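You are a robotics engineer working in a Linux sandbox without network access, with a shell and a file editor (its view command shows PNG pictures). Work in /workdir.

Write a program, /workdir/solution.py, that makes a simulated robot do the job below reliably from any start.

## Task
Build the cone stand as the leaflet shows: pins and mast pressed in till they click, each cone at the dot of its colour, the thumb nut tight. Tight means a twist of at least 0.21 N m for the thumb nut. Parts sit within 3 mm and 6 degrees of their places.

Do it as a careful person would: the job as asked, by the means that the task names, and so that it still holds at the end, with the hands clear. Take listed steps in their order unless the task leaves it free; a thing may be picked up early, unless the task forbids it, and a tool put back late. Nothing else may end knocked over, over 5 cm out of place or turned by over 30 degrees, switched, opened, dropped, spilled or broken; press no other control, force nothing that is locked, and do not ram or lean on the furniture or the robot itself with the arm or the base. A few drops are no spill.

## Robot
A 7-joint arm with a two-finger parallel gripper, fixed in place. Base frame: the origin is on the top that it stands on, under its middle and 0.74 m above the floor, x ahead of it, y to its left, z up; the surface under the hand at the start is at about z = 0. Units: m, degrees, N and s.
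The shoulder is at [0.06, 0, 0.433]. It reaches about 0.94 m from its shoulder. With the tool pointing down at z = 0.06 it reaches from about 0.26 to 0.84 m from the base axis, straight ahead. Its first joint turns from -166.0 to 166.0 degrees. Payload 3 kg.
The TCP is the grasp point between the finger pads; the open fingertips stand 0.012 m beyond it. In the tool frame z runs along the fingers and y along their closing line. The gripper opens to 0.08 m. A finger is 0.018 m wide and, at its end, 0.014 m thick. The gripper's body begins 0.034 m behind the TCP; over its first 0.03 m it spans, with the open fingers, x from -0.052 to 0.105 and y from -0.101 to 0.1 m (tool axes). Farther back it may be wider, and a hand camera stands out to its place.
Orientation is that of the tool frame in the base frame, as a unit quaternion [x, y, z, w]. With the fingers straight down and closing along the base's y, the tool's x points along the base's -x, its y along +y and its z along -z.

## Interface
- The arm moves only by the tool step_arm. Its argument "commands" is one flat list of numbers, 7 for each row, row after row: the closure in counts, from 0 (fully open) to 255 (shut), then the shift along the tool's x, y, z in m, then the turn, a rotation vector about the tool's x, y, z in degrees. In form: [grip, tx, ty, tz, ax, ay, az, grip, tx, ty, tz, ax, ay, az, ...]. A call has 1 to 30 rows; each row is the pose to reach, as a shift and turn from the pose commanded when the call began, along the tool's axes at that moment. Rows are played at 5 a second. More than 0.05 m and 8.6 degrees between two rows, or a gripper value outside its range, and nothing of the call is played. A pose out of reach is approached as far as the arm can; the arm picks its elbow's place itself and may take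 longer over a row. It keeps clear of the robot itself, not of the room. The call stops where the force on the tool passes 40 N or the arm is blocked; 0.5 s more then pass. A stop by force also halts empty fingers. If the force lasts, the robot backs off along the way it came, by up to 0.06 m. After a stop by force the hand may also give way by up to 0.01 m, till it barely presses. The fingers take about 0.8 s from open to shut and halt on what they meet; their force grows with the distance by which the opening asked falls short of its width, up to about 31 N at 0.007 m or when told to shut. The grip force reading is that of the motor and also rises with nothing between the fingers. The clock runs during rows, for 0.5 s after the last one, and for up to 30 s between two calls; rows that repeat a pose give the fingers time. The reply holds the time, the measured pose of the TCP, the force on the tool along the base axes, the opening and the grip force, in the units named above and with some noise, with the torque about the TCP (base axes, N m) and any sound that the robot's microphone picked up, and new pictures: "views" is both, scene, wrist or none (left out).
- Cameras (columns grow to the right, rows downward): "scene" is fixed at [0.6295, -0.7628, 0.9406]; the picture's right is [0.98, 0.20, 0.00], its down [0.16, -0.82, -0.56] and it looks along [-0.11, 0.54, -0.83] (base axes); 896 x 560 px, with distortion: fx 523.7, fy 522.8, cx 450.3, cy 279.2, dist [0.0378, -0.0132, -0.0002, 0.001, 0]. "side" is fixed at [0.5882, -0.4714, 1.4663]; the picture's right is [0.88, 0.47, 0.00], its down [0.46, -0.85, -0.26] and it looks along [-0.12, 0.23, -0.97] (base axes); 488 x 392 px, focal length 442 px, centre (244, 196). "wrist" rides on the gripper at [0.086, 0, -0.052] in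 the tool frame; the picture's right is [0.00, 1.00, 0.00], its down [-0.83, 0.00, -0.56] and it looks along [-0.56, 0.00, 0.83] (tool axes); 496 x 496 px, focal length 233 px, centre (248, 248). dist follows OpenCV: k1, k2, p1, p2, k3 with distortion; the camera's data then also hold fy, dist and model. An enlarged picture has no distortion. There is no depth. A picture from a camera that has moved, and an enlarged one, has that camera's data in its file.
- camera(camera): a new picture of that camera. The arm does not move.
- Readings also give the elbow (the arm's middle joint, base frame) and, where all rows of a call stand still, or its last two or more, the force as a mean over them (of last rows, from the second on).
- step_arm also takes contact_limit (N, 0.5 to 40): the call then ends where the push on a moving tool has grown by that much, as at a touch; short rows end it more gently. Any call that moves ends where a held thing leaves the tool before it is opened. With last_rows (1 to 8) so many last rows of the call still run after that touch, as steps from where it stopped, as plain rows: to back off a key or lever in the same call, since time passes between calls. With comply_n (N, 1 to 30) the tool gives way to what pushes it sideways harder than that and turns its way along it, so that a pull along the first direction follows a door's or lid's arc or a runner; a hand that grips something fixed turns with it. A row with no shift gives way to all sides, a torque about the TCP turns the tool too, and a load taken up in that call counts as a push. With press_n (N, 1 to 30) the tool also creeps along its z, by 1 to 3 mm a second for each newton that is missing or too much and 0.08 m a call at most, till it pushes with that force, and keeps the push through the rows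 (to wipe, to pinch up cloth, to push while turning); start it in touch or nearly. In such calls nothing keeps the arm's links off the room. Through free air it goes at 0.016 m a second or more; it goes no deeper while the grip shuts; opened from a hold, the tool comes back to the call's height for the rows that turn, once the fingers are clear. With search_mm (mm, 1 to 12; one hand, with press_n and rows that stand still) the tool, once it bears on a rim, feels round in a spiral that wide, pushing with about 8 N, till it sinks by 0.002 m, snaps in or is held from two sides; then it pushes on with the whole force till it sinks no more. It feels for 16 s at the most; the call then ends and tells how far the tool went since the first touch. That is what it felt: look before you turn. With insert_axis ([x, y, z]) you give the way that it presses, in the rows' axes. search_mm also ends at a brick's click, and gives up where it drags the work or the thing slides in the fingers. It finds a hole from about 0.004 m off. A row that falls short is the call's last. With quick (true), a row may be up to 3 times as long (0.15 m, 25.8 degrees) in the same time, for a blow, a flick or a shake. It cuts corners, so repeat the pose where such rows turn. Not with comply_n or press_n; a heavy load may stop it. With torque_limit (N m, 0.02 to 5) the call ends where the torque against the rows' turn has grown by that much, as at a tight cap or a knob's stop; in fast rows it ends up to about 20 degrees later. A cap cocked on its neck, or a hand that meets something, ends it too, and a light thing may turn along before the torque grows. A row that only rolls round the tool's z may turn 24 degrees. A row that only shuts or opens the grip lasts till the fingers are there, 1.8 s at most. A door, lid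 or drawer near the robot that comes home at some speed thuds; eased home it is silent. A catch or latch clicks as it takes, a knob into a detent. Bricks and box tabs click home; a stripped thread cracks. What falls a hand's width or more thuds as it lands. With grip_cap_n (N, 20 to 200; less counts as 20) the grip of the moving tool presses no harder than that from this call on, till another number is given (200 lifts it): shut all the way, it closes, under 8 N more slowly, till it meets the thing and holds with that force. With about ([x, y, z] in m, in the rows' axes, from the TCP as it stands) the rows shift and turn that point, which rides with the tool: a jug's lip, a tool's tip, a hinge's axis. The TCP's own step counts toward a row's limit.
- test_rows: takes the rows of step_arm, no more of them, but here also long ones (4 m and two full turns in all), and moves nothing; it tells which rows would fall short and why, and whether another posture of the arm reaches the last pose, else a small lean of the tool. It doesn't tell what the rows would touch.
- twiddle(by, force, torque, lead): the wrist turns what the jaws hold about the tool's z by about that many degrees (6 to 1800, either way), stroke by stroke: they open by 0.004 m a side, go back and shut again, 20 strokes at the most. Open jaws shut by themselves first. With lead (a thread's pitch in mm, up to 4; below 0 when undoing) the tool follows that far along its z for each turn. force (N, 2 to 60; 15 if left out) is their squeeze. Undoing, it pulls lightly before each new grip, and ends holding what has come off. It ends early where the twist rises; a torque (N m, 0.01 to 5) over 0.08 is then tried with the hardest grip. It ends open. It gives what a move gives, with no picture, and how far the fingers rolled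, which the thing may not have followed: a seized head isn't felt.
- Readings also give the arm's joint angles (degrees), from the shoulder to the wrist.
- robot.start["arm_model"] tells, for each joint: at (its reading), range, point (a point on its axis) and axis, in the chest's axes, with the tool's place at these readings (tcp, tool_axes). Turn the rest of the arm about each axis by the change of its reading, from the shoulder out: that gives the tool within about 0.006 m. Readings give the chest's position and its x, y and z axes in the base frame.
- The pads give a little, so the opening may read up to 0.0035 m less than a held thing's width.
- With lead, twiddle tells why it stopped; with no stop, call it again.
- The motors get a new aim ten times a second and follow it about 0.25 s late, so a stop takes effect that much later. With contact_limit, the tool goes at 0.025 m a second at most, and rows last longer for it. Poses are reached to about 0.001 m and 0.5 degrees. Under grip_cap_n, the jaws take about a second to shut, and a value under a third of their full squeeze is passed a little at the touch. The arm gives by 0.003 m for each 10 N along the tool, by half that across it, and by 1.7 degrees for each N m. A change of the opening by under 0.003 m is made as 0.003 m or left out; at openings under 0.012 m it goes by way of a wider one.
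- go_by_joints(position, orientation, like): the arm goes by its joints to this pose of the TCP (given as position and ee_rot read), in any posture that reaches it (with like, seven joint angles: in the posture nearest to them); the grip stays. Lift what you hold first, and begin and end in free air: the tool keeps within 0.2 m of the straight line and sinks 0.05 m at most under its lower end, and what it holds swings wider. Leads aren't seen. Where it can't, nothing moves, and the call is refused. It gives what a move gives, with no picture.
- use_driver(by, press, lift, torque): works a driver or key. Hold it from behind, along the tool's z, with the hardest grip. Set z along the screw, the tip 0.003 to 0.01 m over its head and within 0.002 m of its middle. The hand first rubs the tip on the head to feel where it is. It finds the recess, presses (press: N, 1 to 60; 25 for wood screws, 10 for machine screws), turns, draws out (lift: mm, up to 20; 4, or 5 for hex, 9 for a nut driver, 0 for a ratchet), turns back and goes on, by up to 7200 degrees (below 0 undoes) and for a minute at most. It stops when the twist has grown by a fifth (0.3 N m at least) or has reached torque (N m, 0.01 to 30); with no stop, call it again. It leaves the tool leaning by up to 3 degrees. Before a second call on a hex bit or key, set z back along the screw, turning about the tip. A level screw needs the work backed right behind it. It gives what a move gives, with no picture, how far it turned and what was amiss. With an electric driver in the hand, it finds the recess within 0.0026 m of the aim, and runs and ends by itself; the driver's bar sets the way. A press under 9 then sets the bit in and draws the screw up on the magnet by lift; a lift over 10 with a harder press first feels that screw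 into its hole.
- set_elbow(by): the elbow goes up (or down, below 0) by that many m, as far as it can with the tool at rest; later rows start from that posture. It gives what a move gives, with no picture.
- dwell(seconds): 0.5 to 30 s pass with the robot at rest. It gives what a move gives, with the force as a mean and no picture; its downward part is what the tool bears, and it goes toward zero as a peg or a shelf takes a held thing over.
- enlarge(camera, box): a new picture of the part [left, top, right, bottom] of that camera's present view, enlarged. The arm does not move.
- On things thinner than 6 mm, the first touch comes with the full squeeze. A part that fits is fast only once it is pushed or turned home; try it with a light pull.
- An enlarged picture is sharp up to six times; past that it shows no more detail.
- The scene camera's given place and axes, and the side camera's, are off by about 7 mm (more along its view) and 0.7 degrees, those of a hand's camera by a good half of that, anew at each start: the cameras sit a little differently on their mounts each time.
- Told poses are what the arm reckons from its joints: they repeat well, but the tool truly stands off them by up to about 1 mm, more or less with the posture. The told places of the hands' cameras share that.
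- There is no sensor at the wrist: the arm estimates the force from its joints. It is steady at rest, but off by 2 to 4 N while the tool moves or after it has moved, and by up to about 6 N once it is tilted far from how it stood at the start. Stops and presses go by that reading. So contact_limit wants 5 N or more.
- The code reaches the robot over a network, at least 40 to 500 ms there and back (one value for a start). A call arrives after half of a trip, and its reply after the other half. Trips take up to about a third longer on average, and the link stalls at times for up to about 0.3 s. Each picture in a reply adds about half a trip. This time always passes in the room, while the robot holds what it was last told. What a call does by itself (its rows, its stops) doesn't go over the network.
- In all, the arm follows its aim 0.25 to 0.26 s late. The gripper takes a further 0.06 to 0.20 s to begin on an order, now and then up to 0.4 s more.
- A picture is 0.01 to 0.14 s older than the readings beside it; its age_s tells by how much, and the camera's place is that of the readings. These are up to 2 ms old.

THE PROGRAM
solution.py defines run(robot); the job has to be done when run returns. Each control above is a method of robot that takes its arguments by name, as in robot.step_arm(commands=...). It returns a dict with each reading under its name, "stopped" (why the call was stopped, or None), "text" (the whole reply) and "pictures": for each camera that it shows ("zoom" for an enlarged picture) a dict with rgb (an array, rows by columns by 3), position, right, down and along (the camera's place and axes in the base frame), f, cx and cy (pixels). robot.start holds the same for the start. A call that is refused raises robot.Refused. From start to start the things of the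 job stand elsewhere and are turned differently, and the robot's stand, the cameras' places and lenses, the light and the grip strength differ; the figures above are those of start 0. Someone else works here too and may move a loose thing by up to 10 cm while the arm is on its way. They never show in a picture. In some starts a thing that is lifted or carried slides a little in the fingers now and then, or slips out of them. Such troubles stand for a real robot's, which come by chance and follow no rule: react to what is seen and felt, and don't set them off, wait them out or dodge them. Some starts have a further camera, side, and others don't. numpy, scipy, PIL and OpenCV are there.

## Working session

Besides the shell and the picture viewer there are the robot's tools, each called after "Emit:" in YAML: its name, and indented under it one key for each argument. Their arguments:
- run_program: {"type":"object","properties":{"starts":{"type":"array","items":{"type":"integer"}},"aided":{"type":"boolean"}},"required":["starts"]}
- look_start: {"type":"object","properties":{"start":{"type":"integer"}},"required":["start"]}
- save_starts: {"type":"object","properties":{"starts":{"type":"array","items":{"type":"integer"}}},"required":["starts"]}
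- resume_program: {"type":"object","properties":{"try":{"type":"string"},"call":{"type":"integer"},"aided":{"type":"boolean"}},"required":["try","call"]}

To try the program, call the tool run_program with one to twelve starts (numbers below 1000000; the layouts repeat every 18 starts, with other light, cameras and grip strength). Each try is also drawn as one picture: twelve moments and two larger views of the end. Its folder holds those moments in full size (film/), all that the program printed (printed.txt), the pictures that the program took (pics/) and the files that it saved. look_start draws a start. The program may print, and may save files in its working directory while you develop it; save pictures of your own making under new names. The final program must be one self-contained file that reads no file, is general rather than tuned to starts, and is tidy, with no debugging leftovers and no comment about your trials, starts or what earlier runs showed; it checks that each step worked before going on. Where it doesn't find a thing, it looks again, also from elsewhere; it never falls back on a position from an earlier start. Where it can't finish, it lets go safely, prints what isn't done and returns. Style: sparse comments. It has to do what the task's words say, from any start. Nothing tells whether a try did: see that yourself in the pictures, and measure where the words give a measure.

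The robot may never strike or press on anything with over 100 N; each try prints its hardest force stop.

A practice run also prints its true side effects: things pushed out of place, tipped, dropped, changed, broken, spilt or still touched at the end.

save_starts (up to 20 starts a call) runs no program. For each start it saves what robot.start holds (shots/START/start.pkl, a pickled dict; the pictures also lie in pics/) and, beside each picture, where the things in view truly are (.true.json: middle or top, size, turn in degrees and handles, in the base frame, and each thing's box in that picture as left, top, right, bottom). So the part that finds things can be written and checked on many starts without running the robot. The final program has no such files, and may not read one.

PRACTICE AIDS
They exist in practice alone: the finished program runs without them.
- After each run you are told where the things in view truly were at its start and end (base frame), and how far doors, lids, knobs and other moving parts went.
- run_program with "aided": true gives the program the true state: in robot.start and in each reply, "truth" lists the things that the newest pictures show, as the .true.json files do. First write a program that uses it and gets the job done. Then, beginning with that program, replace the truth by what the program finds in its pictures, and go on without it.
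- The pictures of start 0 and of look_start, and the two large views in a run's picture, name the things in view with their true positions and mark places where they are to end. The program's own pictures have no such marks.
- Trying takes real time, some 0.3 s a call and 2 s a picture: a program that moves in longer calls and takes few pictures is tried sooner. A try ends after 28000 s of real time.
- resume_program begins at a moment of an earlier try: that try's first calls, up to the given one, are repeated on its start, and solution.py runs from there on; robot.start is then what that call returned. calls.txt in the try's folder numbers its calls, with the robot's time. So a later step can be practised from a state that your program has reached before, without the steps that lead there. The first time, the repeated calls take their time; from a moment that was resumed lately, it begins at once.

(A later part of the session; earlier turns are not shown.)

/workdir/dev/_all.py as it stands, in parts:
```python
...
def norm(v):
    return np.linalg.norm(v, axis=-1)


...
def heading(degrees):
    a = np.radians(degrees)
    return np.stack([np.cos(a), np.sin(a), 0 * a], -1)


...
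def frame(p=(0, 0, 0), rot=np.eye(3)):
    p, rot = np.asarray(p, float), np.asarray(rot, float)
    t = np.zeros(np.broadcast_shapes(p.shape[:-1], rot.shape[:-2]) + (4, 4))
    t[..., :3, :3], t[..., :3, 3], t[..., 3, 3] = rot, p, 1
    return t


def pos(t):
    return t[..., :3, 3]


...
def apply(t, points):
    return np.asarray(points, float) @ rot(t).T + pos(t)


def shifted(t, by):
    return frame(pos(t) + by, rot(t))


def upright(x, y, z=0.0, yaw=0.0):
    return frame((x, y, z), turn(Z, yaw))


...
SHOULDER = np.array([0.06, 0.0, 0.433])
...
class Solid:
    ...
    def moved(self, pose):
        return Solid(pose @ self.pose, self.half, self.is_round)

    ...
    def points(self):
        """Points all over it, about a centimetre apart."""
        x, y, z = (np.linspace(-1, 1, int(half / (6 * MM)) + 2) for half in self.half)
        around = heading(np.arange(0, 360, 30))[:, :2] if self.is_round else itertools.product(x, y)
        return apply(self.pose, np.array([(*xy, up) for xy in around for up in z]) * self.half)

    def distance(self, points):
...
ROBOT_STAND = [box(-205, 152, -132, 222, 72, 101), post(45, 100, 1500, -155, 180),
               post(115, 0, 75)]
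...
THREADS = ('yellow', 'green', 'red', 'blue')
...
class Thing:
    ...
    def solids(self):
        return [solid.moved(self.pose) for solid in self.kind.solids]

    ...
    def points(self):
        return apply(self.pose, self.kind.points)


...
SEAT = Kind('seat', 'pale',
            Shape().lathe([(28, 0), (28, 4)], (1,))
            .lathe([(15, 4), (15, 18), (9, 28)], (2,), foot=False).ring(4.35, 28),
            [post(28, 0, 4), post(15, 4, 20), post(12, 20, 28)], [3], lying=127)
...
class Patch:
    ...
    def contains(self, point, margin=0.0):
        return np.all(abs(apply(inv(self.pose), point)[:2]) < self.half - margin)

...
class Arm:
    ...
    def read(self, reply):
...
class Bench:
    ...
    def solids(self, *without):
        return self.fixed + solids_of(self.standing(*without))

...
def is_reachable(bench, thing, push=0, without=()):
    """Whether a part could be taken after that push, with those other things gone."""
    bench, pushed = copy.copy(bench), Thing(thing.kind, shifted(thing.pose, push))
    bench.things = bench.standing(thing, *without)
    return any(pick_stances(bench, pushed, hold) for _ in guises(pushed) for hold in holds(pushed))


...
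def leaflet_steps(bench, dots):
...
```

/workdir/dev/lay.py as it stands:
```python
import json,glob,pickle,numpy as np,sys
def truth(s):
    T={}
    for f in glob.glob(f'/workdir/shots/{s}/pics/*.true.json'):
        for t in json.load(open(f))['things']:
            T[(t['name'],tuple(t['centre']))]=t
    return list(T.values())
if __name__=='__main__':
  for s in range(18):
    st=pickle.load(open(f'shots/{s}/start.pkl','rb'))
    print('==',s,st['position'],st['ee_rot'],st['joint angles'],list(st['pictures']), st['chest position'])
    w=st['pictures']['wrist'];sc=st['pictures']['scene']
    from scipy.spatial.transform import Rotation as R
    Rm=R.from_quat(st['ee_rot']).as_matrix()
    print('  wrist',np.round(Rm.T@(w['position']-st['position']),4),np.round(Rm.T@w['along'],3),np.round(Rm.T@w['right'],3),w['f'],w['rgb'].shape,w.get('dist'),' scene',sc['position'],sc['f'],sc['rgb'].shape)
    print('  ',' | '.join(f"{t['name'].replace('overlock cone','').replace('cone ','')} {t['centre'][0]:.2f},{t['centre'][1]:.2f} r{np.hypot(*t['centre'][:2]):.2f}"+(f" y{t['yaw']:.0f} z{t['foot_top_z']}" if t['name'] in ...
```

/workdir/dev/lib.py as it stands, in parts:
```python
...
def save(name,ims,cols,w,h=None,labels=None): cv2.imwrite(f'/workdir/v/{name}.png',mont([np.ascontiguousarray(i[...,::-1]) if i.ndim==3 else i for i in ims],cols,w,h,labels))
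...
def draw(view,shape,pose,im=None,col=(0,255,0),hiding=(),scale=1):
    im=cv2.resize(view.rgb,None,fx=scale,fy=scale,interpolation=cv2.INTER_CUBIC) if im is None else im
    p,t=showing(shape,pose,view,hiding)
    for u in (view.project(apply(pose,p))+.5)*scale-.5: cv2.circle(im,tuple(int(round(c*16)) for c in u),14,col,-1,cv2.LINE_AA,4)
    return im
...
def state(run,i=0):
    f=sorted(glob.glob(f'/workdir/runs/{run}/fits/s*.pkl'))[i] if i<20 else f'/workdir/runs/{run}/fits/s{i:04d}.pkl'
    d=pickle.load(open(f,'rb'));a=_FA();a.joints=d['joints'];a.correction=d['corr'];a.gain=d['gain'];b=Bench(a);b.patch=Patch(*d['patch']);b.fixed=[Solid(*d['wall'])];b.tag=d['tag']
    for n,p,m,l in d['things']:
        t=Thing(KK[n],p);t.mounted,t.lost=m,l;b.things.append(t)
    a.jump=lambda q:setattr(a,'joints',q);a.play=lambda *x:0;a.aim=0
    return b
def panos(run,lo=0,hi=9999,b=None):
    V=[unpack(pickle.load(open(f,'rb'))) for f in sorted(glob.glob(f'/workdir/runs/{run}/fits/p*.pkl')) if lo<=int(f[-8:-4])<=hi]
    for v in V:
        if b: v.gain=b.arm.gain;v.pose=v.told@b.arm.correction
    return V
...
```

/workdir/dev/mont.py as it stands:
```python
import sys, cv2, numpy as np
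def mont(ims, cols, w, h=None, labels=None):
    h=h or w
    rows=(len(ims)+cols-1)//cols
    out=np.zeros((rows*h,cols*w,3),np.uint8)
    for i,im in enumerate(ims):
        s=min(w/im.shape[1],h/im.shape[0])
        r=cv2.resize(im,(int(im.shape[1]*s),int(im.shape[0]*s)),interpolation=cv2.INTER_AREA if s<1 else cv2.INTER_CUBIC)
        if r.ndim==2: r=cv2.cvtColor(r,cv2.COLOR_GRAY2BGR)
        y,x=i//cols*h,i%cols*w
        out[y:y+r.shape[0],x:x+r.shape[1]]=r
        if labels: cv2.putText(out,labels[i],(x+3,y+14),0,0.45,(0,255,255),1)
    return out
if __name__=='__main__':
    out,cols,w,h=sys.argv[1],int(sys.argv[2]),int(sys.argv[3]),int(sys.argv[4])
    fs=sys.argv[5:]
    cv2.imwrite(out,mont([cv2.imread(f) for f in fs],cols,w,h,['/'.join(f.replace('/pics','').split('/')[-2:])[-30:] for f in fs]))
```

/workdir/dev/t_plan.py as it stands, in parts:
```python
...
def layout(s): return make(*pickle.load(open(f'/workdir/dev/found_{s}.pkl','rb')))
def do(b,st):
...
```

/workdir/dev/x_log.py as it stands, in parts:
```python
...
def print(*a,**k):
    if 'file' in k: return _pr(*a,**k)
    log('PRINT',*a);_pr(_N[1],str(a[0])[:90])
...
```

```bash
cd /workdir && for r in runs/01[4-9]* runs/02*; do [ -f $r/log.txt ] && grep -E "PRINT|SEEK|FOUND" $r/log.txt | grep -A2 -m1 -E "no longer|fingers missed" | cut -c1-64 | tr '\n' '|' | sed "s#^#${r:5:3} ${r:14} #; s#\$#\n#"; done 2>/dev/null | grep -v '^$' | cut -c1-200; cat > /tmp/a.py <<'E'
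exec(open('/workdir/dev/lib.py').read())
r='022_start1438'; b=state(r,213); V=panos(r,213,245,b)
P=upright(.122,.173)
ims=[draw(v,SEAT.shape,P) for v in V[:3]]
f=sorted(glob.glob(f'runs/{r}/film/*'))[5]
save('a',ims+[cv2.imread(f)[...,::-1]],2,700,467)
E
python /tmp/a.py
```

```text
014 47  453 PRINT washer: it is no longer where it was| 455 SEEK washer [447.52 353.96   0.  ]|
014 57  161 PRINT pin: it is no longer where it was| 162 SEEK pin [ 480.23 -312.96    4.22]| 197 PRINT pin: it is no longer where it was|
015 57  787 PRINT thumb nut: it is no longer where it was| 788 SEEK thumb nut [ 279.54 -490.96  224.35]| 845 PRINT thumb nut: no grip fits|
016 108  304 PRINT pin: it is no longer where it was| 306 SEEK pin [341.56 115.41   3.7 ]| 510 PRINT seat: test drop|
016 127  297 PRINT seat: it is no longer where it was| 298 SEEK seat [ -9.99 378.77   0.62]| 421 PRINT yellow cone: test drop|
017 217  128 PRINT pin: it is no longer where it was| 129 SEEK pin [437.53 339.77  14.  ]| 157 FOUND pin [387.41 339.35  14.  ] tilt 90|
017 319  383 PRINT seat: it is no longer where it was| 384 SEEK seat [ 530.03 -208.49    0.  ]| 412 FOUND seat [ 587.91 -166.05   12.57] tilt 0|
018 347  220 PRINT seat: it is no longer where it was| 221 SEEK seat [347.33 -49.79   0.  ]| 249 FOUND seat [311.17 -94.82  12.57] tilt 0|
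018 407  321 PRINT seat: it is no longer where it was| 322 SEEK seat [173.04 133.35   0.  ]| 350 FOUND seat [244.61 182.9   12.57] tilt 0|
019 603  478 PRINT thread guide: it is no longer where it was| 479 SEEK thread guide [ 389.18 -218.75    0.  ]| 508 FOUND thread guide [ 319.8  -274.6     5.76] tilt 0|
019 646  294 PRINT seat: it is no longer where it was| 295 SEEK seat [241.59 526.96   0.  ]| 322 FOUND seat [189.42 596.42  12.57] tilt 0|
019 665  314 PRINT seat: it is no longer where it was| 315 SEEK seat [223.01 198.72   0.  ]| 343 FOUND seat [257.19 126.44  12.57] tilt 0|
020 721  230 PRINT seat: it is no longer where it was| 231 SEEK seat [197.09 171.78   0.  ]| 258 FOUND seat [255.73 146.3   12.57] tilt 0|
020 800  244 PRINT seat: it is no longer where it was| 245 SEEK seat [259.46  49.54   0.  ]| 272 FOUND seat [201.93  92.65  12.57] tilt 0|
020 878  510 PRINT washer: it is no longer where it was| 512 SEEK washer [690.28 105.28   0.  ]| 539 FOUND washer [757.54 171.22   4.  ] tilt 0|
020 897  573 PRINT thumb nut: it is no longer where it was| 578 SEEK base [467.17 322.72   0.  ]| 605 FOUND base [471.08 335.64   8.51] tilt 0|
021 1198  277 PRINT seat: it is no longer where it was| 279 SEEK seat [398.21  77.73   0.  ]| 306 FOUND seat [400.64 -15.3   12.57] tilt 0|
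022 1316  246 PRINT seat: it is no longer where it was| 247 SEEK seat [350.16 214.68   0.  ]| 274 FOUND seat [403.65 231.77  12.57] tilt 0|
022 1337  306 PRINT seat: it is no longer where it was| 307 SEEK seat [600.42  21.31   0.  ]| 335 FOUND seat [673.31  11.23  12.57] tilt 0|
022 1357  308 PRINT seat: the fingers missed it| 314 SEEK seat [ 321.04 -159.77    0.  ]| 341 FOUND seat [ 250.95 -169.8    12.57] tilt 0|
022 1438  212 PRINT seat: it is no longer where it was| 213 SEEK seat [170.13  95.62   0.  ]| 454 PRINT seat: the seat is nowhere to be seen|
```

View /workdir/v/a.png

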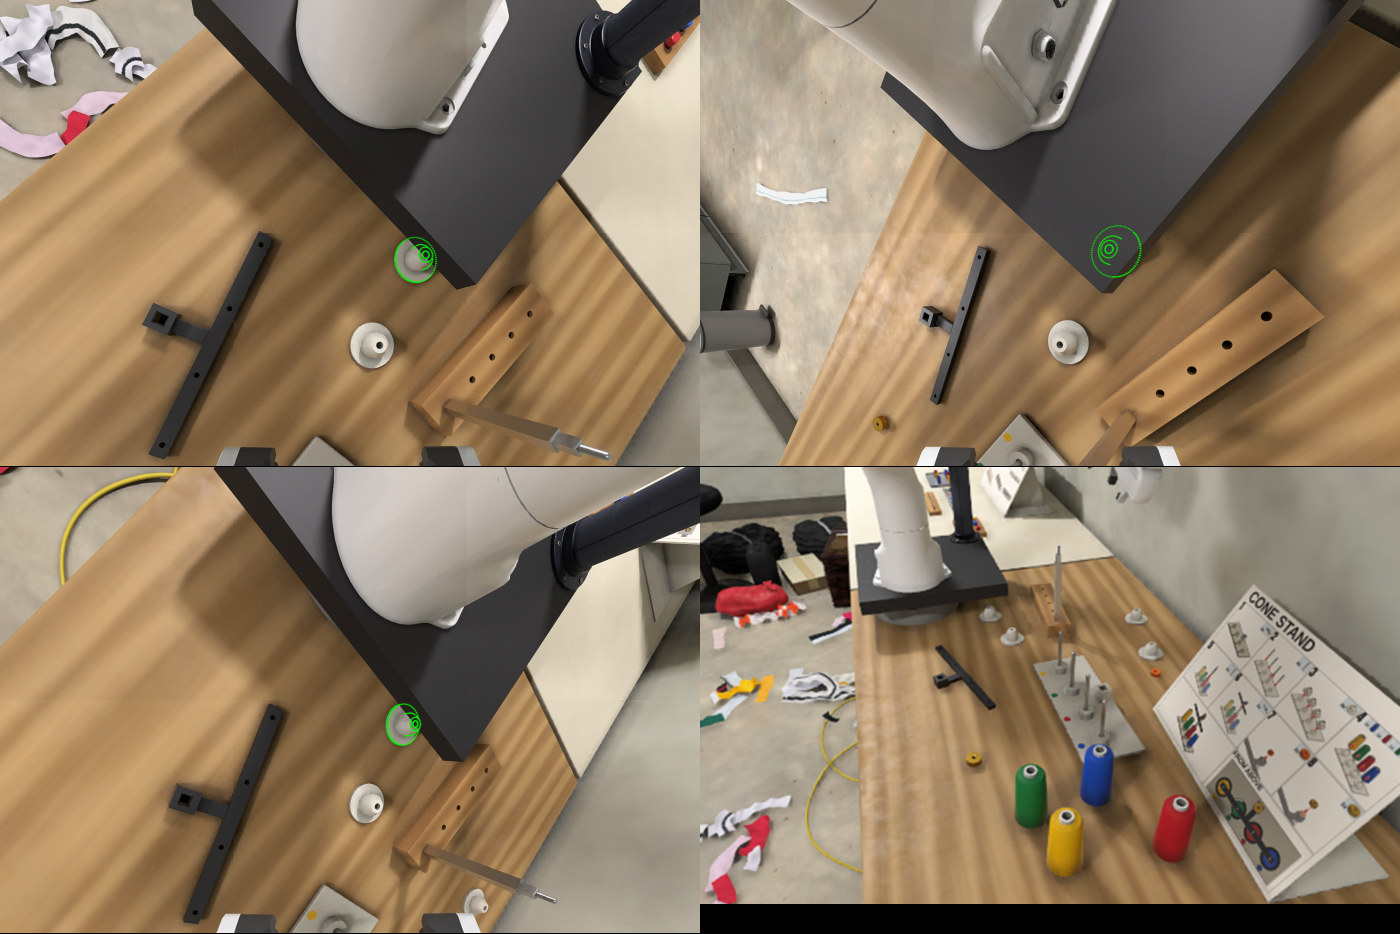

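```bash
cd /workdir && cat > dev/t_move.py <<'E'
_n=__name__;__name__='x';exec(open('/workdir/dev/t_plan.py').read());__name__=_n
def setup(seed):
    rng=np.random.default_rng(seed);b=layout(seed%18);S=leaflet_steps(b,THREADS);i=rng.choice([4,5,6,7,4,5,6,7,13,14,15])
    for st in S[:i]: st.thing.pose=st.goal; st.thing.mounted=True
    st=S[i];th=st.thing;k=th.kind
    for _ in range(999):
        p=shifted(th.pose,rng.uniform(.05,.1)*heading(rng.uniform(0,360)));P=apply(p,k.points)
        if min(s.distance(P).min() for s in b.solids(th)+ROBOT_STAND)>.005 and b.patch.contains(pos(p),.04): break
    th.pose=p;return b,st,i,0
def one3(seed):
    t0=time.time();b,st,i,tilt=setup(seed);c=st.thing.points.mean(0)
    under=-ROBOT_STAND[0].moved(frame(-.086*Z)).distance(c*(1,1,0))
    inside=min(.152-c[0],c[0]+.205,.222-c[1],c[1]+.132)
    r='' if is_reachable(b,st.thing) else 'UNR '+do(b,st)
    return f'{seed:3d} {i} {st.thing.kind.name[:4]} {np.round(c,2)} in{inside*1000:.0f} far{norm((c-SHOULDER)[:2]):.2f} '+r+f' {time.time()-t0:.0f}s'
if __name__=='__main__':
    from multiprocessing import Pool
    with Pool(2) as p:
        for o in p.imap(one3,eval(sys.argv[1])): print(o,flush=True)
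E
timeout 570 python dev/t_move.py "range(600)" > /tmp/move.txt; wc -l /tmp/move.txt; grep UNR /tmp/move.txt | cut -c1-110
```

```text
600 /tmp/move.txt
 30 5 seat [ 0.13 -0.09  0.01] in17 far0.12 UNR NONE![ 0.13 -0.09  0.  ] 5s
 34 4 seat [0.16 0.21 0.01] in-7 far0.23 UNR aside-mast() 42:9+2  6s
 90 7 seat [0.1  0.19 0.01] in30 far0.20 UNR NONE![0.1  0.19 0.  ] 4s
 97 5 seat [0.14 0.03 0.01] in7 far0.09 UNR NONE![0.14 0.03 0.  ] 3s
201 7 seat [0.14 0.08 0.01] in11 far0.11 UNR NONE![0.14 0.08 0.  ] 3s
239 14 wash [ 0.79 -0.43  0.  ] in-638 far0.85 UNR NONE![ 0.79 -0.43  0.  ] 11s
256 4 seat [0.13 0.16 0.01] in17 far0.17 UNR NONE![0.13 0.16 0.  ] 5s
264 5 seat [ 0.14 -0.07  0.01] in15 far0.10 UNR NONE![ 0.14 -0.07  0.  ] 4s
272 5 seat [0.17 0.01 0.01] in-16 far0.11 UNR sweep  5s
277 5 seat [0.16 0.06 0.01] in-6 far0.12 UNR aside-mast()  5s
298 5 seat [0.11 0.22 0.01] in7 far0.22 UNR aside-mast()  6s
321 4 seat [0.12 0.2  0.01] in25 far0.21 UNR NONE![0.12 0.2  0.  ] 12s
437 6 seat [ 0.13 -0.1   0.01] in22 far0.12 UNR NONE![ 0.13 -0.1   0.  ] 6s
498 5 seat [ 0.12 -0.1   0.01] in31 far0.11 UNR NONE![ 0.12 -0.1   0.  ] 4s
531 5 seat [0.14 0.06 0.01] in8 far0.10 UNR NONE![0.14 0.06 0.  ] 3s
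585 5 seat [0.14 0.06 0.01] in10 far0.10 UNR NONE![0.14 0.06 0.  ] 3s
599 14 wash [ 0.79 -0.46  0.  ] in-641 far0.86 UNR NONE![ 0.79 -0.46  0.  ] 10s
```

```bash
cd /workdir && wc -l src/*.py && ls runs | tail -15
```

```text
run 012 (22,26,28,29,32,33,34,35 aided, full flow v1): 32,33 complete; 4 killed in survey; 26 go_by_joints refused; 29 no route; pins sometimes 1-2mm high after snap
wall is 20mm behind bench far edge (plane sweep); scene-camera edge is up to 50mm off -> refine with panoramas (far_edge).
real slide = ~20mm DOWN along gravity (cone, during lift). dev/ed.py sub/between helpers; dev/t_hold.py tests between_fingers
run 013 (900000/10/16, dev/x_drop.py): drop data runs/013*/dropNN.pkl (views,truth,name,last,things). real troubles: pin slip-out in lift, pin slide 27mm. 3 parallel ~ real time. cwd = runs/NNN_startS. 'out of reach' is NOT in reply['stopped'].
run 014 (23,30,57,44,47,38 unaided, flow v2): 23,44,47,38 complete (38 one 50N stop); 30 arm blocked at first pin; 57 lying pin found but refit fails
run 014 detail: 38's nut most likely NOT tight (false torque_limit stop; torque reading wanders +-0.2 Nm when moving; needs ~2150deg) -> measure twist as static drop on release. layout 12: robot on bench centre line -> wall side from leaflet. lying pin looks r=3.1, soft edges. 47: washer moved 52mm when TCP ~60mm above (handled).
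run 015 (30,57,38): 30,38 complete; 57 all fitted (3 slip-outs handled) but twist test too short: nut is a 12-gon (opening 26.1..27.0), max finger torque .33-.45 only on rising phase. 38: false 'base moved' -> Assembly shape.
dev/x_inject.py = injected drops in full flow (plan by start//18%6), run those as aided so they are not counted as tries
run 016 (injected drops 108,127,148,168,187,207): 127,187 complete; failures = 'no grip fits' for fallen seat/nut/pins; guide 'does not stay still'
strip test: no crack at full grip 38N (0.6Nm); weak grip 25N still gives .31-.41. real slip-outs in ~50% of starts, mostly in lift
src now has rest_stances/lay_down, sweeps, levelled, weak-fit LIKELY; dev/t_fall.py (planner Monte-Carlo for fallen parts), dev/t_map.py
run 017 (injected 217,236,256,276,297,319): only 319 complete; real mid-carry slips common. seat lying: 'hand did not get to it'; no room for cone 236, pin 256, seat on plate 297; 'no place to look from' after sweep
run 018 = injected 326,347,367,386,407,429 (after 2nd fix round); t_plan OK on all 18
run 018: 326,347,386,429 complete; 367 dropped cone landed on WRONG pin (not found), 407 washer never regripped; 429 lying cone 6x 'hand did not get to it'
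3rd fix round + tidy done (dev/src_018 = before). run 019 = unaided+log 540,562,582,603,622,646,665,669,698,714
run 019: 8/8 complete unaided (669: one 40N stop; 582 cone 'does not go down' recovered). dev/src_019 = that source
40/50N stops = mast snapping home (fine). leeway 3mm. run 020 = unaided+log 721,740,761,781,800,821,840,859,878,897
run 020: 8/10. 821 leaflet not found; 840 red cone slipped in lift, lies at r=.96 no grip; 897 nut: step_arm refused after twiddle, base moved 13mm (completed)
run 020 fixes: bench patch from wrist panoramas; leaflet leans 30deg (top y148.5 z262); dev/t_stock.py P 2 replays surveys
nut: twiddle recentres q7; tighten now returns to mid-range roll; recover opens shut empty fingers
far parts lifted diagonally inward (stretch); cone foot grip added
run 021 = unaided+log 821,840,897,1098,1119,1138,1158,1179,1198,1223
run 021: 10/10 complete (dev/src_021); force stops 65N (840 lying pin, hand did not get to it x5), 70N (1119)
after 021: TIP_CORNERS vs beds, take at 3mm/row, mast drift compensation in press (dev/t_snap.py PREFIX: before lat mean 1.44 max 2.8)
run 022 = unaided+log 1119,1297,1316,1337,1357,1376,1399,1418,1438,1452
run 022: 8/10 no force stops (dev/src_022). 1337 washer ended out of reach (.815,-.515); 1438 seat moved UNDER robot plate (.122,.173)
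   111 src/00_head.py
   213 src/10_kin.py
   134 src/20_view.py
   223 src/30_shape.py
   143 src/40_parts.py
   289 src/45_find.py
   216 src/50_arm.py
   274 src/60_bench.py
   315 src/70_plan.py
   381 src/80_job.py
  2299 total
021_start1198
021_start1223
021_start821
021_start840
021_start897
022_start1119
022_start1297
022_start1316
022_start1337
022_start1357
022_start1376
022_start1399
022_start1418
022_start1438
022_start1452
```

```bash
cd /workdir && cat src/00_head.py src/45_find.py
```

```text
"""Builds the cone stand: pins, seats, cones, mast, thread guide, washer, thumb nut."""
import copy
import itertools
from functools import partial

import cv2
import numpy as np
from scipy import ndimage
from scipy.optimize import least_squares
from scipy.spatial.transform import Rotation

MM = 0.001
X, Y, Z = np.eye(3)
DOWN = np.diag([-1.0, 1.0, -1.0])


class Trouble(Exception):
    """A step did not work out."""


# ---------------------------------------------------------------- geometry

def norm(v):
    return np.linalg.norm(v, axis=-1)


def unit(v):
    v = np.asarray(v, float)
    return v / np.maximum(norm(v), 1e-12)[..., None]


def turn(axis, degrees):
    return Rotation.from_rotvec(np.multiply.outer(degrees, axis), degrees=True).as_matrix()


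def heading(degrees):
    a = np.radians(degrees)
    return np.stack([np.cos(a), np.sin(a), 0 * a], -1)


def azimuth(v):
    return np.degrees(np.arctan2(v[..., 1], v[..., 0]))


def wrap(degrees, period=360):
    return (degrees + period / 2) % period - period / 2


def angle_between(a, b):
    return np.degrees(np.arctan2(norm(np.cross(a, b)), np.sum(a * b, -1)))


def frame(p=(0, 0, 0), rot=np.eye(3)):
    p, rot = np.asarray(p, float), np.asarray(rot, float)
    t = np.zeros(np.broadcast_shapes(p.shape[:-1], rot.shape[:-2]) + (4, 4))
    t[..., :3, :3], t[..., :3, 3], t[..., 3, 3] = rot, p, 1
    return t


def pos(t):
    return t[..., :3, 3]


def rot(t):
    return t[..., :3, :3]


def inv(t):
    return np.linalg.inv(t)


def apply(t, points):
    return np.asarray(points, float) @ rot(t).T + pos(t)


def shifted(t, by):
    return frame(pos(t) + by, rot(t))


def upright(x, y, z=0.0, yaw=0.0):
    return frame((x, y, z), turn(Z, yaw))


def spins(period):
    return frame(rot=turn(Z, np.arange(0, 360, period or 7.5)))


def yaw_of(t):
    return azimuth(t[..., :3, 0])


def tilt_of(t):
    return angle_between(t[..., :3, 2], Z)


def rotvec(r):
    return Rotation.from_matrix(r).as_rotvec(degrees=True)


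def twist(v):
    """The frame shifted by v[:3] in mm and turned by v[3:] in degrees."""
    v = np.asarray(v, float)
    return frame(v[..., :3] * MM, Rotation.from_rotvec(v[..., 3:], degrees=True).as_matrix())


def between(a, b, shares):
    shares = np.asarray(shares, float)
    return frame(pos(a) + shares[..., None] * (pos(b) - pos(a)),
                 rot(a) @ turn(rotvec(rot(a).T @ rot(b)), shares))


# ---------------------------------------------------------------- finding things

# Shares of its edges that a thing has to show: to be found, and to count as not having moved.
SURE, LIKELY = 0.52, 0.36


class Patch:
    """A rectangle on the bench."""

    def __init__(self, pose, half):
        self.pose, self.half = pose, np.asarray(half, float)

    def contains(self, point, margin=0.0):
        return np.all(abs(apply(inv(self.pose), point)[:2]) < self.half - margin)

    def cells(self, size, level=0.0):
        x, y = np.meshgrid(*(size * np.arange(-n, n + 1) for n in (self.half / size).astype(int)))
        return apply(self.pose, np.stack([x, y, np.full_like(x, level)], -1))


def find_bench(views):
    """The wooden top; its y points away from the robot."""
    cells = Patch(np.eye(4), (1.3, 1.3)).cells(0.01)
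    wood = np.any([view.shows('wood', cells) for view in views], 0)
    labels = ndimage.label(ndimage.binary_opening(wood, iterations=2))[0]
    wood = (labels > 0) & (np.bincount(labels.ravel())[labels] > 300)
    if not wood.any():
        raise Trouble('the bench is not in view')
    middle, sides, yaw = cv2.minAreaRect(cells[wood][:, :2].astype(np.float32))
    yaw += 90 * (sides[0] < sides[1])
    yaw += 180 * (heading(yaw + 90)[:2] @ middle < 0)
    return Patch(upright(*middle, 0, yaw), (max(sides) / 2, min(sides) / 2))


def find_wall(views, patch, known):
    """The wall, which stands just behind the line where the wood ends."""
    strip = Patch(patch.pose @ frame(patch.half[1] * Y), (patch.half[0] - 0.05, 0.1))
    cells = strip.cells(2 * MM).reshape(-1, 3)
    local = apply(inv(strip.pose), cells)
    votes = -0.004 * np.sign(local[:, 1])
    for view in views:
        wood = (view.coloured('wood') - 0.3) * ~view.covered(known)
        votes += view.sees(cells) * lookup(wood, view.project(cells))
    lines = []
    for yaw in np.arange(-4, 4.1, 0.2):
        sums, edges = np.histogram(local @ heading(yaw + 90), 160, (-0.16, 0.16), weights=votes)
        lines.append((sums.cumsum().max(), edges[sums.cumsum().argmax() + 1], yaw))
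    _, y, yaw = max(lines)
    return box(-2000, 2000, 12, 2000, 0, 2000).moved(strip.pose @ upright(0, y, 0, yaw))


def guesses(kind, views, patch, known, count):
    """The poses on the patch at which the views show most of a part's colour."""
    size = np.clip(kind.radius / 60, 2 * MM, 4 * MM)
    band = np.clip(kind.radius / 2, 6 * MM, 15 * MM)
    cells = patch.cells(size)
    shown, seen = np.zeros((2, len(kind.levels)) + cells.shape[:2], np.float32)
    for view in views:
        colour, free = view.coloured(kind.colour), ~view.covered(known)
        for i, level in enumerate(kind.levels):
            pixels = view.project(cells + level * Z)
            sees = view.sees(cells + level * Z) & lookup(free, pixels)
            shown[i] += sees * lookup(colour, pixels)
            seen[i] += sees
    charts = shown / (seen + 0.1)
    found, solids, border = [], kind.solids, cv2.BORDER_CONSTANT
    if kind is LEAFLET:
        solids, border = solids[:1], cv2.BORDER_REPLICATE
    for yaw in np.arange(0, kind.period or 1, 3.0):
        merit = 0
        for level, chart in zip(kind.levels, charts):
            around = Patch(upright(0, 0, 0, -yaw), [kind.radius + band] * 2).cells(size, level)
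            away = np.min([solid.distance(around) for solid in solids], 0)
            inside, rim = away < MM, (away > band / 3) & (away < band)
            merit = merit + cv2.filter2D(chart, -1, inside / inside.sum() - 0.8 * rim / rim.sum(),
                                         borderType=border) / len(charts)
        peaks = (merit > 0.08) & (merit == cv2.dilate(merit, np.ones((9, 9))))
        found += [(peak, x, y, yaw + yaw_of(patch.pose))
                  for peak, (x, y, _) in zip(merit[peaks], cells[peaks])]
    best = []
    for _, x, y, yaw in sorted(found, reverse=True):
        if len(best) < count and all(np.hypot(x - a, y - b) > 0.02 or abs(wrap(yaw - c)) > 12
                                     for a, b, c in best):
            best.append((x, y, yaw))
    return [upright(x, y, 0, yaw) for x, y, yaw in best]


def settle(kind, pose, views, hiding, span=8):
    """Fits a part that rests within span mm of the pose."""
    ranges = {0: (span, span / 6), 1: (span, span / 6)}
    if kind.period or tilt_of(pose) > 30:
        ranges[5] = (span / 2.5, span / 12)
    pose = search(kind.looks(pose), pose, views, ranges, hiding=hiding)
    slack = (3, 3, 0, 0, 0, 2 * (5 in ranges))
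    return fit(kind.looks(pose), pose, views, slack, hiding=hiding, reaches=(5, 3, 2))


def find(kind, views, patch, known, count=1):
    """The poses of up to count parts of a kind, the surest first."""
    poses = guesses(kind, views, patch, known, count + (7 if kind.period else 4))
    if kind is LEAFLET:
        ranges = {0: (60, 3), 1: (9, 3), 5: (3, 0.75)}
        poses = [search(kind.shape, pose, views, ranges, hiding=known) for pose in poses]
    tried = [settle(kind, pose, views, known) for pose in poses]
    found = []
    for pose, score in sorted(tried, key=lambda result: -result[1]):
        if score > SURE and all(norm(pos(pose) - pos(other)) > kind.radius for other in found):
            found.append(pose)
    return found[:count]


def strange_edges(view, others, tolerance):
    """For twelve directions, the edges in the view that the other things do not account for."""
    known = np.uint8(view.hand | view.covered(solids_of(t for t in others if t.kind is LEAFLET)))
    for thing in others:
        points, tangents = showing(thing.kind.shape, thing.pose, view)
        ends = [view.project(apply(thing.pose, points + way * MM * tangents)) for way in (-3, 3)]
        cv2.polylines(known, np.stack(ends, 1).astype(np.int32), False, 1, 5)
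    products, spread = crispness(view.smoothed(view.rgb)), np.ones((2 * tolerance + 1,) * 2)
    return np.array([cv2.dilate(np.uint8(255 * edginess(products, angle)) * (1 - known), spread)
                     for angle in np.radians(np.arange(0, 180, 15))])


def attitudes(kind):
    """The ways in which a part may rest: upright, on its side, or propped on something."""
    step = np.degrees(4 * MM / kind.reach)
    props = min(2.5 * step, 12) * np.arange(-3, 4)
    tilts = [0, *(props + kind.lying)]
    if kind.height < kind.radius + MM:
        tilts += [*props[4:], 180]
    for tilt in tilts:
        count = 360 / step * (1 if kind is GUIDE else np.sin(np.radians(tilt)))
        count = int(count) + (7 if kind.period else 1)
        yield from turn(Z, np.linspace(0, 360, count, False)) @ turn(X, tilt)


def may_hold(kind, spots, views, known):
    """The spots over which two views show a part's colour while the others are obstructed."""
    points = spots + MM * np.arange(4, 70, 4)[:, None, None, None] * Z
    shown, denied = 0, False
    for view in views:
        colour = ~view.coloured('wood') if kind.colour == 'steel' else view.coloured(kind.colour)
        pixels, sees = view.project(points), view.sees(points)
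        shown = shown + (sees & lookup(colour, pixels))
        denied = denied | (sees & ~lookup(colour | view.covered(known), pixels))
    return np.any((shown >= 2) & ~denied, 0)


def resting_poses(kind, views, patch, known):
    """Batches of poses, each of one attitude, in which a part could rest on the patch."""
    size = 2.5 * MM
    cells = patch.cells(size)
    tops = np.array([solid.top * (solid.distance(cells + pos(solid.pose) * Z) < 0)
                     for solid in known])
    floor, roof = np.where(tops < 12 * MM, tops, 0).max(0), tops.max(0)
    likely = may_hold(kind, cells + floor[..., None] * Z, views, known)
    for attitude in attitudes(kind):
        anywhere = kind.colour == 'steel' and attitude[2, 2] > 0.99
        spots = np.argwhere((likely | anywhere) & (roof < 0.04))
        around = (kind.points - kind.middle) @ attitude.T
        under = around[np.argsort(around[:, 2])[:len(around) // 2]]
        tile_of = spots // 40 @ (1000, 1)
        for rows in (spots[tile_of == tile] for tile in np.unique(tile_of)):
            feet, places = rows[:, None, ::-1] + under[:, :2] / size, cells[tuple(rows.T)]
            low, high = (np.max(lookup(ground, feet) - under[:, 2], 1) for ground in (floor, roof))
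            perched = (high > low + 3 * MM) & (high < low + 0.04)
            places = np.vstack([places + low[:, None] * Z, (places + high[:, None] * Z)[perched]])
            yield frame(places - attitude @ kind.middle, attitude)


def find_fallen(kind, views, patch, others, bench_top):
    """The pose of a part that has come to rest on the patch in any way, or None."""
    solids, tried, found = solids_of(others), [], []
    hiding = solids + ROBOT_STAND[:1]
    edges = [strange_edges(view, others, int(view.f / norm(view.eye - pos(patch.pose)) * 1.4 * MM))
             for view in views]
    for poses in resting_poses(kind, views, patch, solids):
        merit = sum(evidence(kind.looks(poses[0]), poses, *pair) for pair in zip(views, edges))
        tried.append((merit.max(), poses[merit.argmax()].copy()))
    for _, guess in sorted(tried, key=lambda result: -result[0])[:12]:
        pose, score = settle_freely(kind, guess, views, hiding)
        level = levelled(kind, pose)
        if level is not None:
            level, level_score = settle(kind, level, views, hiding, 3)
            if level_score + 0.08 > score:
                pose, score = level, level_score + 0.08
        points, middle = apply(pose, kind.points), apply(pose, kind.middle)
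        afloat = abs(gaps(points[None], 0 * points[:, 0], solids + [TOP])[0]) / MM
        is_apart = all(solid.distance(middle) > 0 for solid in solids)
        if score > SURE and afloat < 7 and is_apart and bench_top.contains(middle, -0.04):
            found.append((score - 0.04 * max(afloat - 1.5, 0), pose))
    if not found:
        return None
    pose = max(found, key=lambda result: result[0])[1]
    return end_over_end(kind, pose) if kind in (PIN, WASHER) and tilt_of(pose) > 90 else pose


def levelled(kind, pose):
    """The pose near this one in which a part rests on the bench or the base's plate, if any."""
    tilt = min(0, kind.lying, 180, key=lambda rest: abs(rest - tilt_of(pose)))
    if abs(tilt - tilt_of(pose)) > max(np.degrees(6 * MM / kind.reach), 8):
        return None
    middle, axis = apply(pose, kind.middle), rot(pose)[:, 2]
    attitude = turn(unit(np.cross(Z, axis)), tilt - tilt_of(pose)) @ rot(pose)
    pose = frame(middle - attitude @ kind.middle, attitude)
    lowest = apply(pose, kind.shape.edges[:, :3] if tilt else kind.points)[:, 2].min()
    return shifted(pose, (FOOT * MM * (lowest > FOOT * MM / 2) - lowest) * Z)


def end_over_end(kind, pose):
    return pose @ frame(kind.height * Z, turn(X, 180))


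def evidence(shape, poses, view, edges):
    """How much speaks for each of the poses, which differ only in place."""
    middle = poses[len(poses) // 2]
    points, tangents = shape.outline(apply(inv(middle), view.eye))
    pick = np.linspace(0, len(points) - 1, 40).astype(int)
    normals = across(view, middle, points[pick], tangents[pick])[1]
    pixels = view.project(pos(poses)[:, None] + points[pick] @ rot(middle).T)
    cols, rows = np.moveaxis(np.clip(np.rint(pixels), 0, view.size - 1).astype(int), 2, 0)
    return edges[np.rint(azimuth(normals) / 15).astype(int) % 12, rows, cols].mean(1)


def settle_freely(kind, pose, views, hiding):
    middle = frame(kind.middle)
    step = np.degrees(1.5 * MM / kind.reach)
    ranges = {0: (3, 1.5), 1: (3, 1.5), 2: (6, 1.5), 3: (3 * step, step), 4: (2 * step, step)}
    pose = search(kind.looks(pose), pose, views, ranges, pose @ middle, hiding)
    slack = (3, 3, 3, 6, 6, 6)
    return fit(kind.looks(pose), pose, views, slack, pose @ middle, hiding, (6, 4, 3, 2))


def between_fingers(kind, pose, tool, view, hiding):
    """Fits a held part; between the pads it can only have slid and turned in their plane."""
    per_mm = min(np.degrees(MM / norm(apply(pose, kind.points) - pos(tool)).max()), 1.2)
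    first = fit(kind.shape, pose, [view], (0.2, 0.3, 0.3, 0.2, 0.15 * per_mm, 1), tool, hiding)
    if first[1] > 0.85:
        return first
    sunk = frame(-12 * MM * rot(tool)[2] * (1, 0, 1)) @ inv(tool) @ pose
    others = []
    for tilt in np.arange(-24, 25, 6):
        guess = search(kind.shape, tool @ frame(rot=turn(Y, tilt)) @ sunk, [view],
                       {0: (14, 1), 2: (20, 1.5), 4: (3, 1.2 * per_mm)}, tool, hiding)
        others.append(fit(kind.shape, guess, [view], (2, 0.4, 2, 0.5, 2, 2), tool, hiding))
    guess = search(kind.shape, pose, [view], {0: (6, 0.7), 1: (1.4, 0.7), 2: (6, 1)}, tool, hiding)
    others.append(fit(kind.shape, guess, [view], (1, 0.5, 1, 0.3, 0.5, 1.5), tool, hiding))

    def merit(result):
        return result[1] - 0.01 * min(angle_between(rot(result[0])[:, 2], rot(pose)[:, 2]), 10)

    best = max(others, key=merit)
    return best if merit(best) > first[1] + 0.08 else first


def sightings(views, base):
    """The edges of the base in each view that shows it well, were the camera ever so far off."""
    matches = []
    for view in views:
        pose = search(BASE.shape, base, [view], {0: (15, 3), 1: (15, 3), 5: (4, 1)})
        pose, score = fit(BASE.shape, pose, [view], (5, 5, 8, 0.5, 0.5, 2))
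        found = match(BASE.shape, pose, view, 2)
        if score > 0.55 and found and len(found.points) > 200:
            matches.append(found)
    return matches


def calibrate(views, bases):
    """The correction of the hand camera's mount that makes the views agree about the base."""
    base, matches = max(((base, sightings(views, base)) for base in bases),
                        key=lambda pair: sum(found.strength.sum() for found in pair[1]))
    if not matches:
        return None
    spread = np.array([10, 10, 0, 0, 0, 3] + [4, 4, 5, 0.4, 0.4, 0.4]
                      + [0.3, 0.3, 0.3, 0.03, 0.03, 0.03] * len(matches))

    def errors(state):
        moved, correction, *wobbles = twist((state * spread).reshape(-1, 6))
        for found, wobble in zip(matches, wobbles):
            found.view.pose = found.view.told @ correction @ wobble
        misses = np.concatenate([found.errors(base @ moved) * found.strength for found in matches])
        return np.concatenate([0.5 * np.sign(misses) * np.sqrt(np.log1p(misses ** 2)), state])

    correction = twist((least_squares(errors, 0 * spread).x * spread)[6:12])
    for view in views:
        view.pose = view.told @ correction
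    return correction
```

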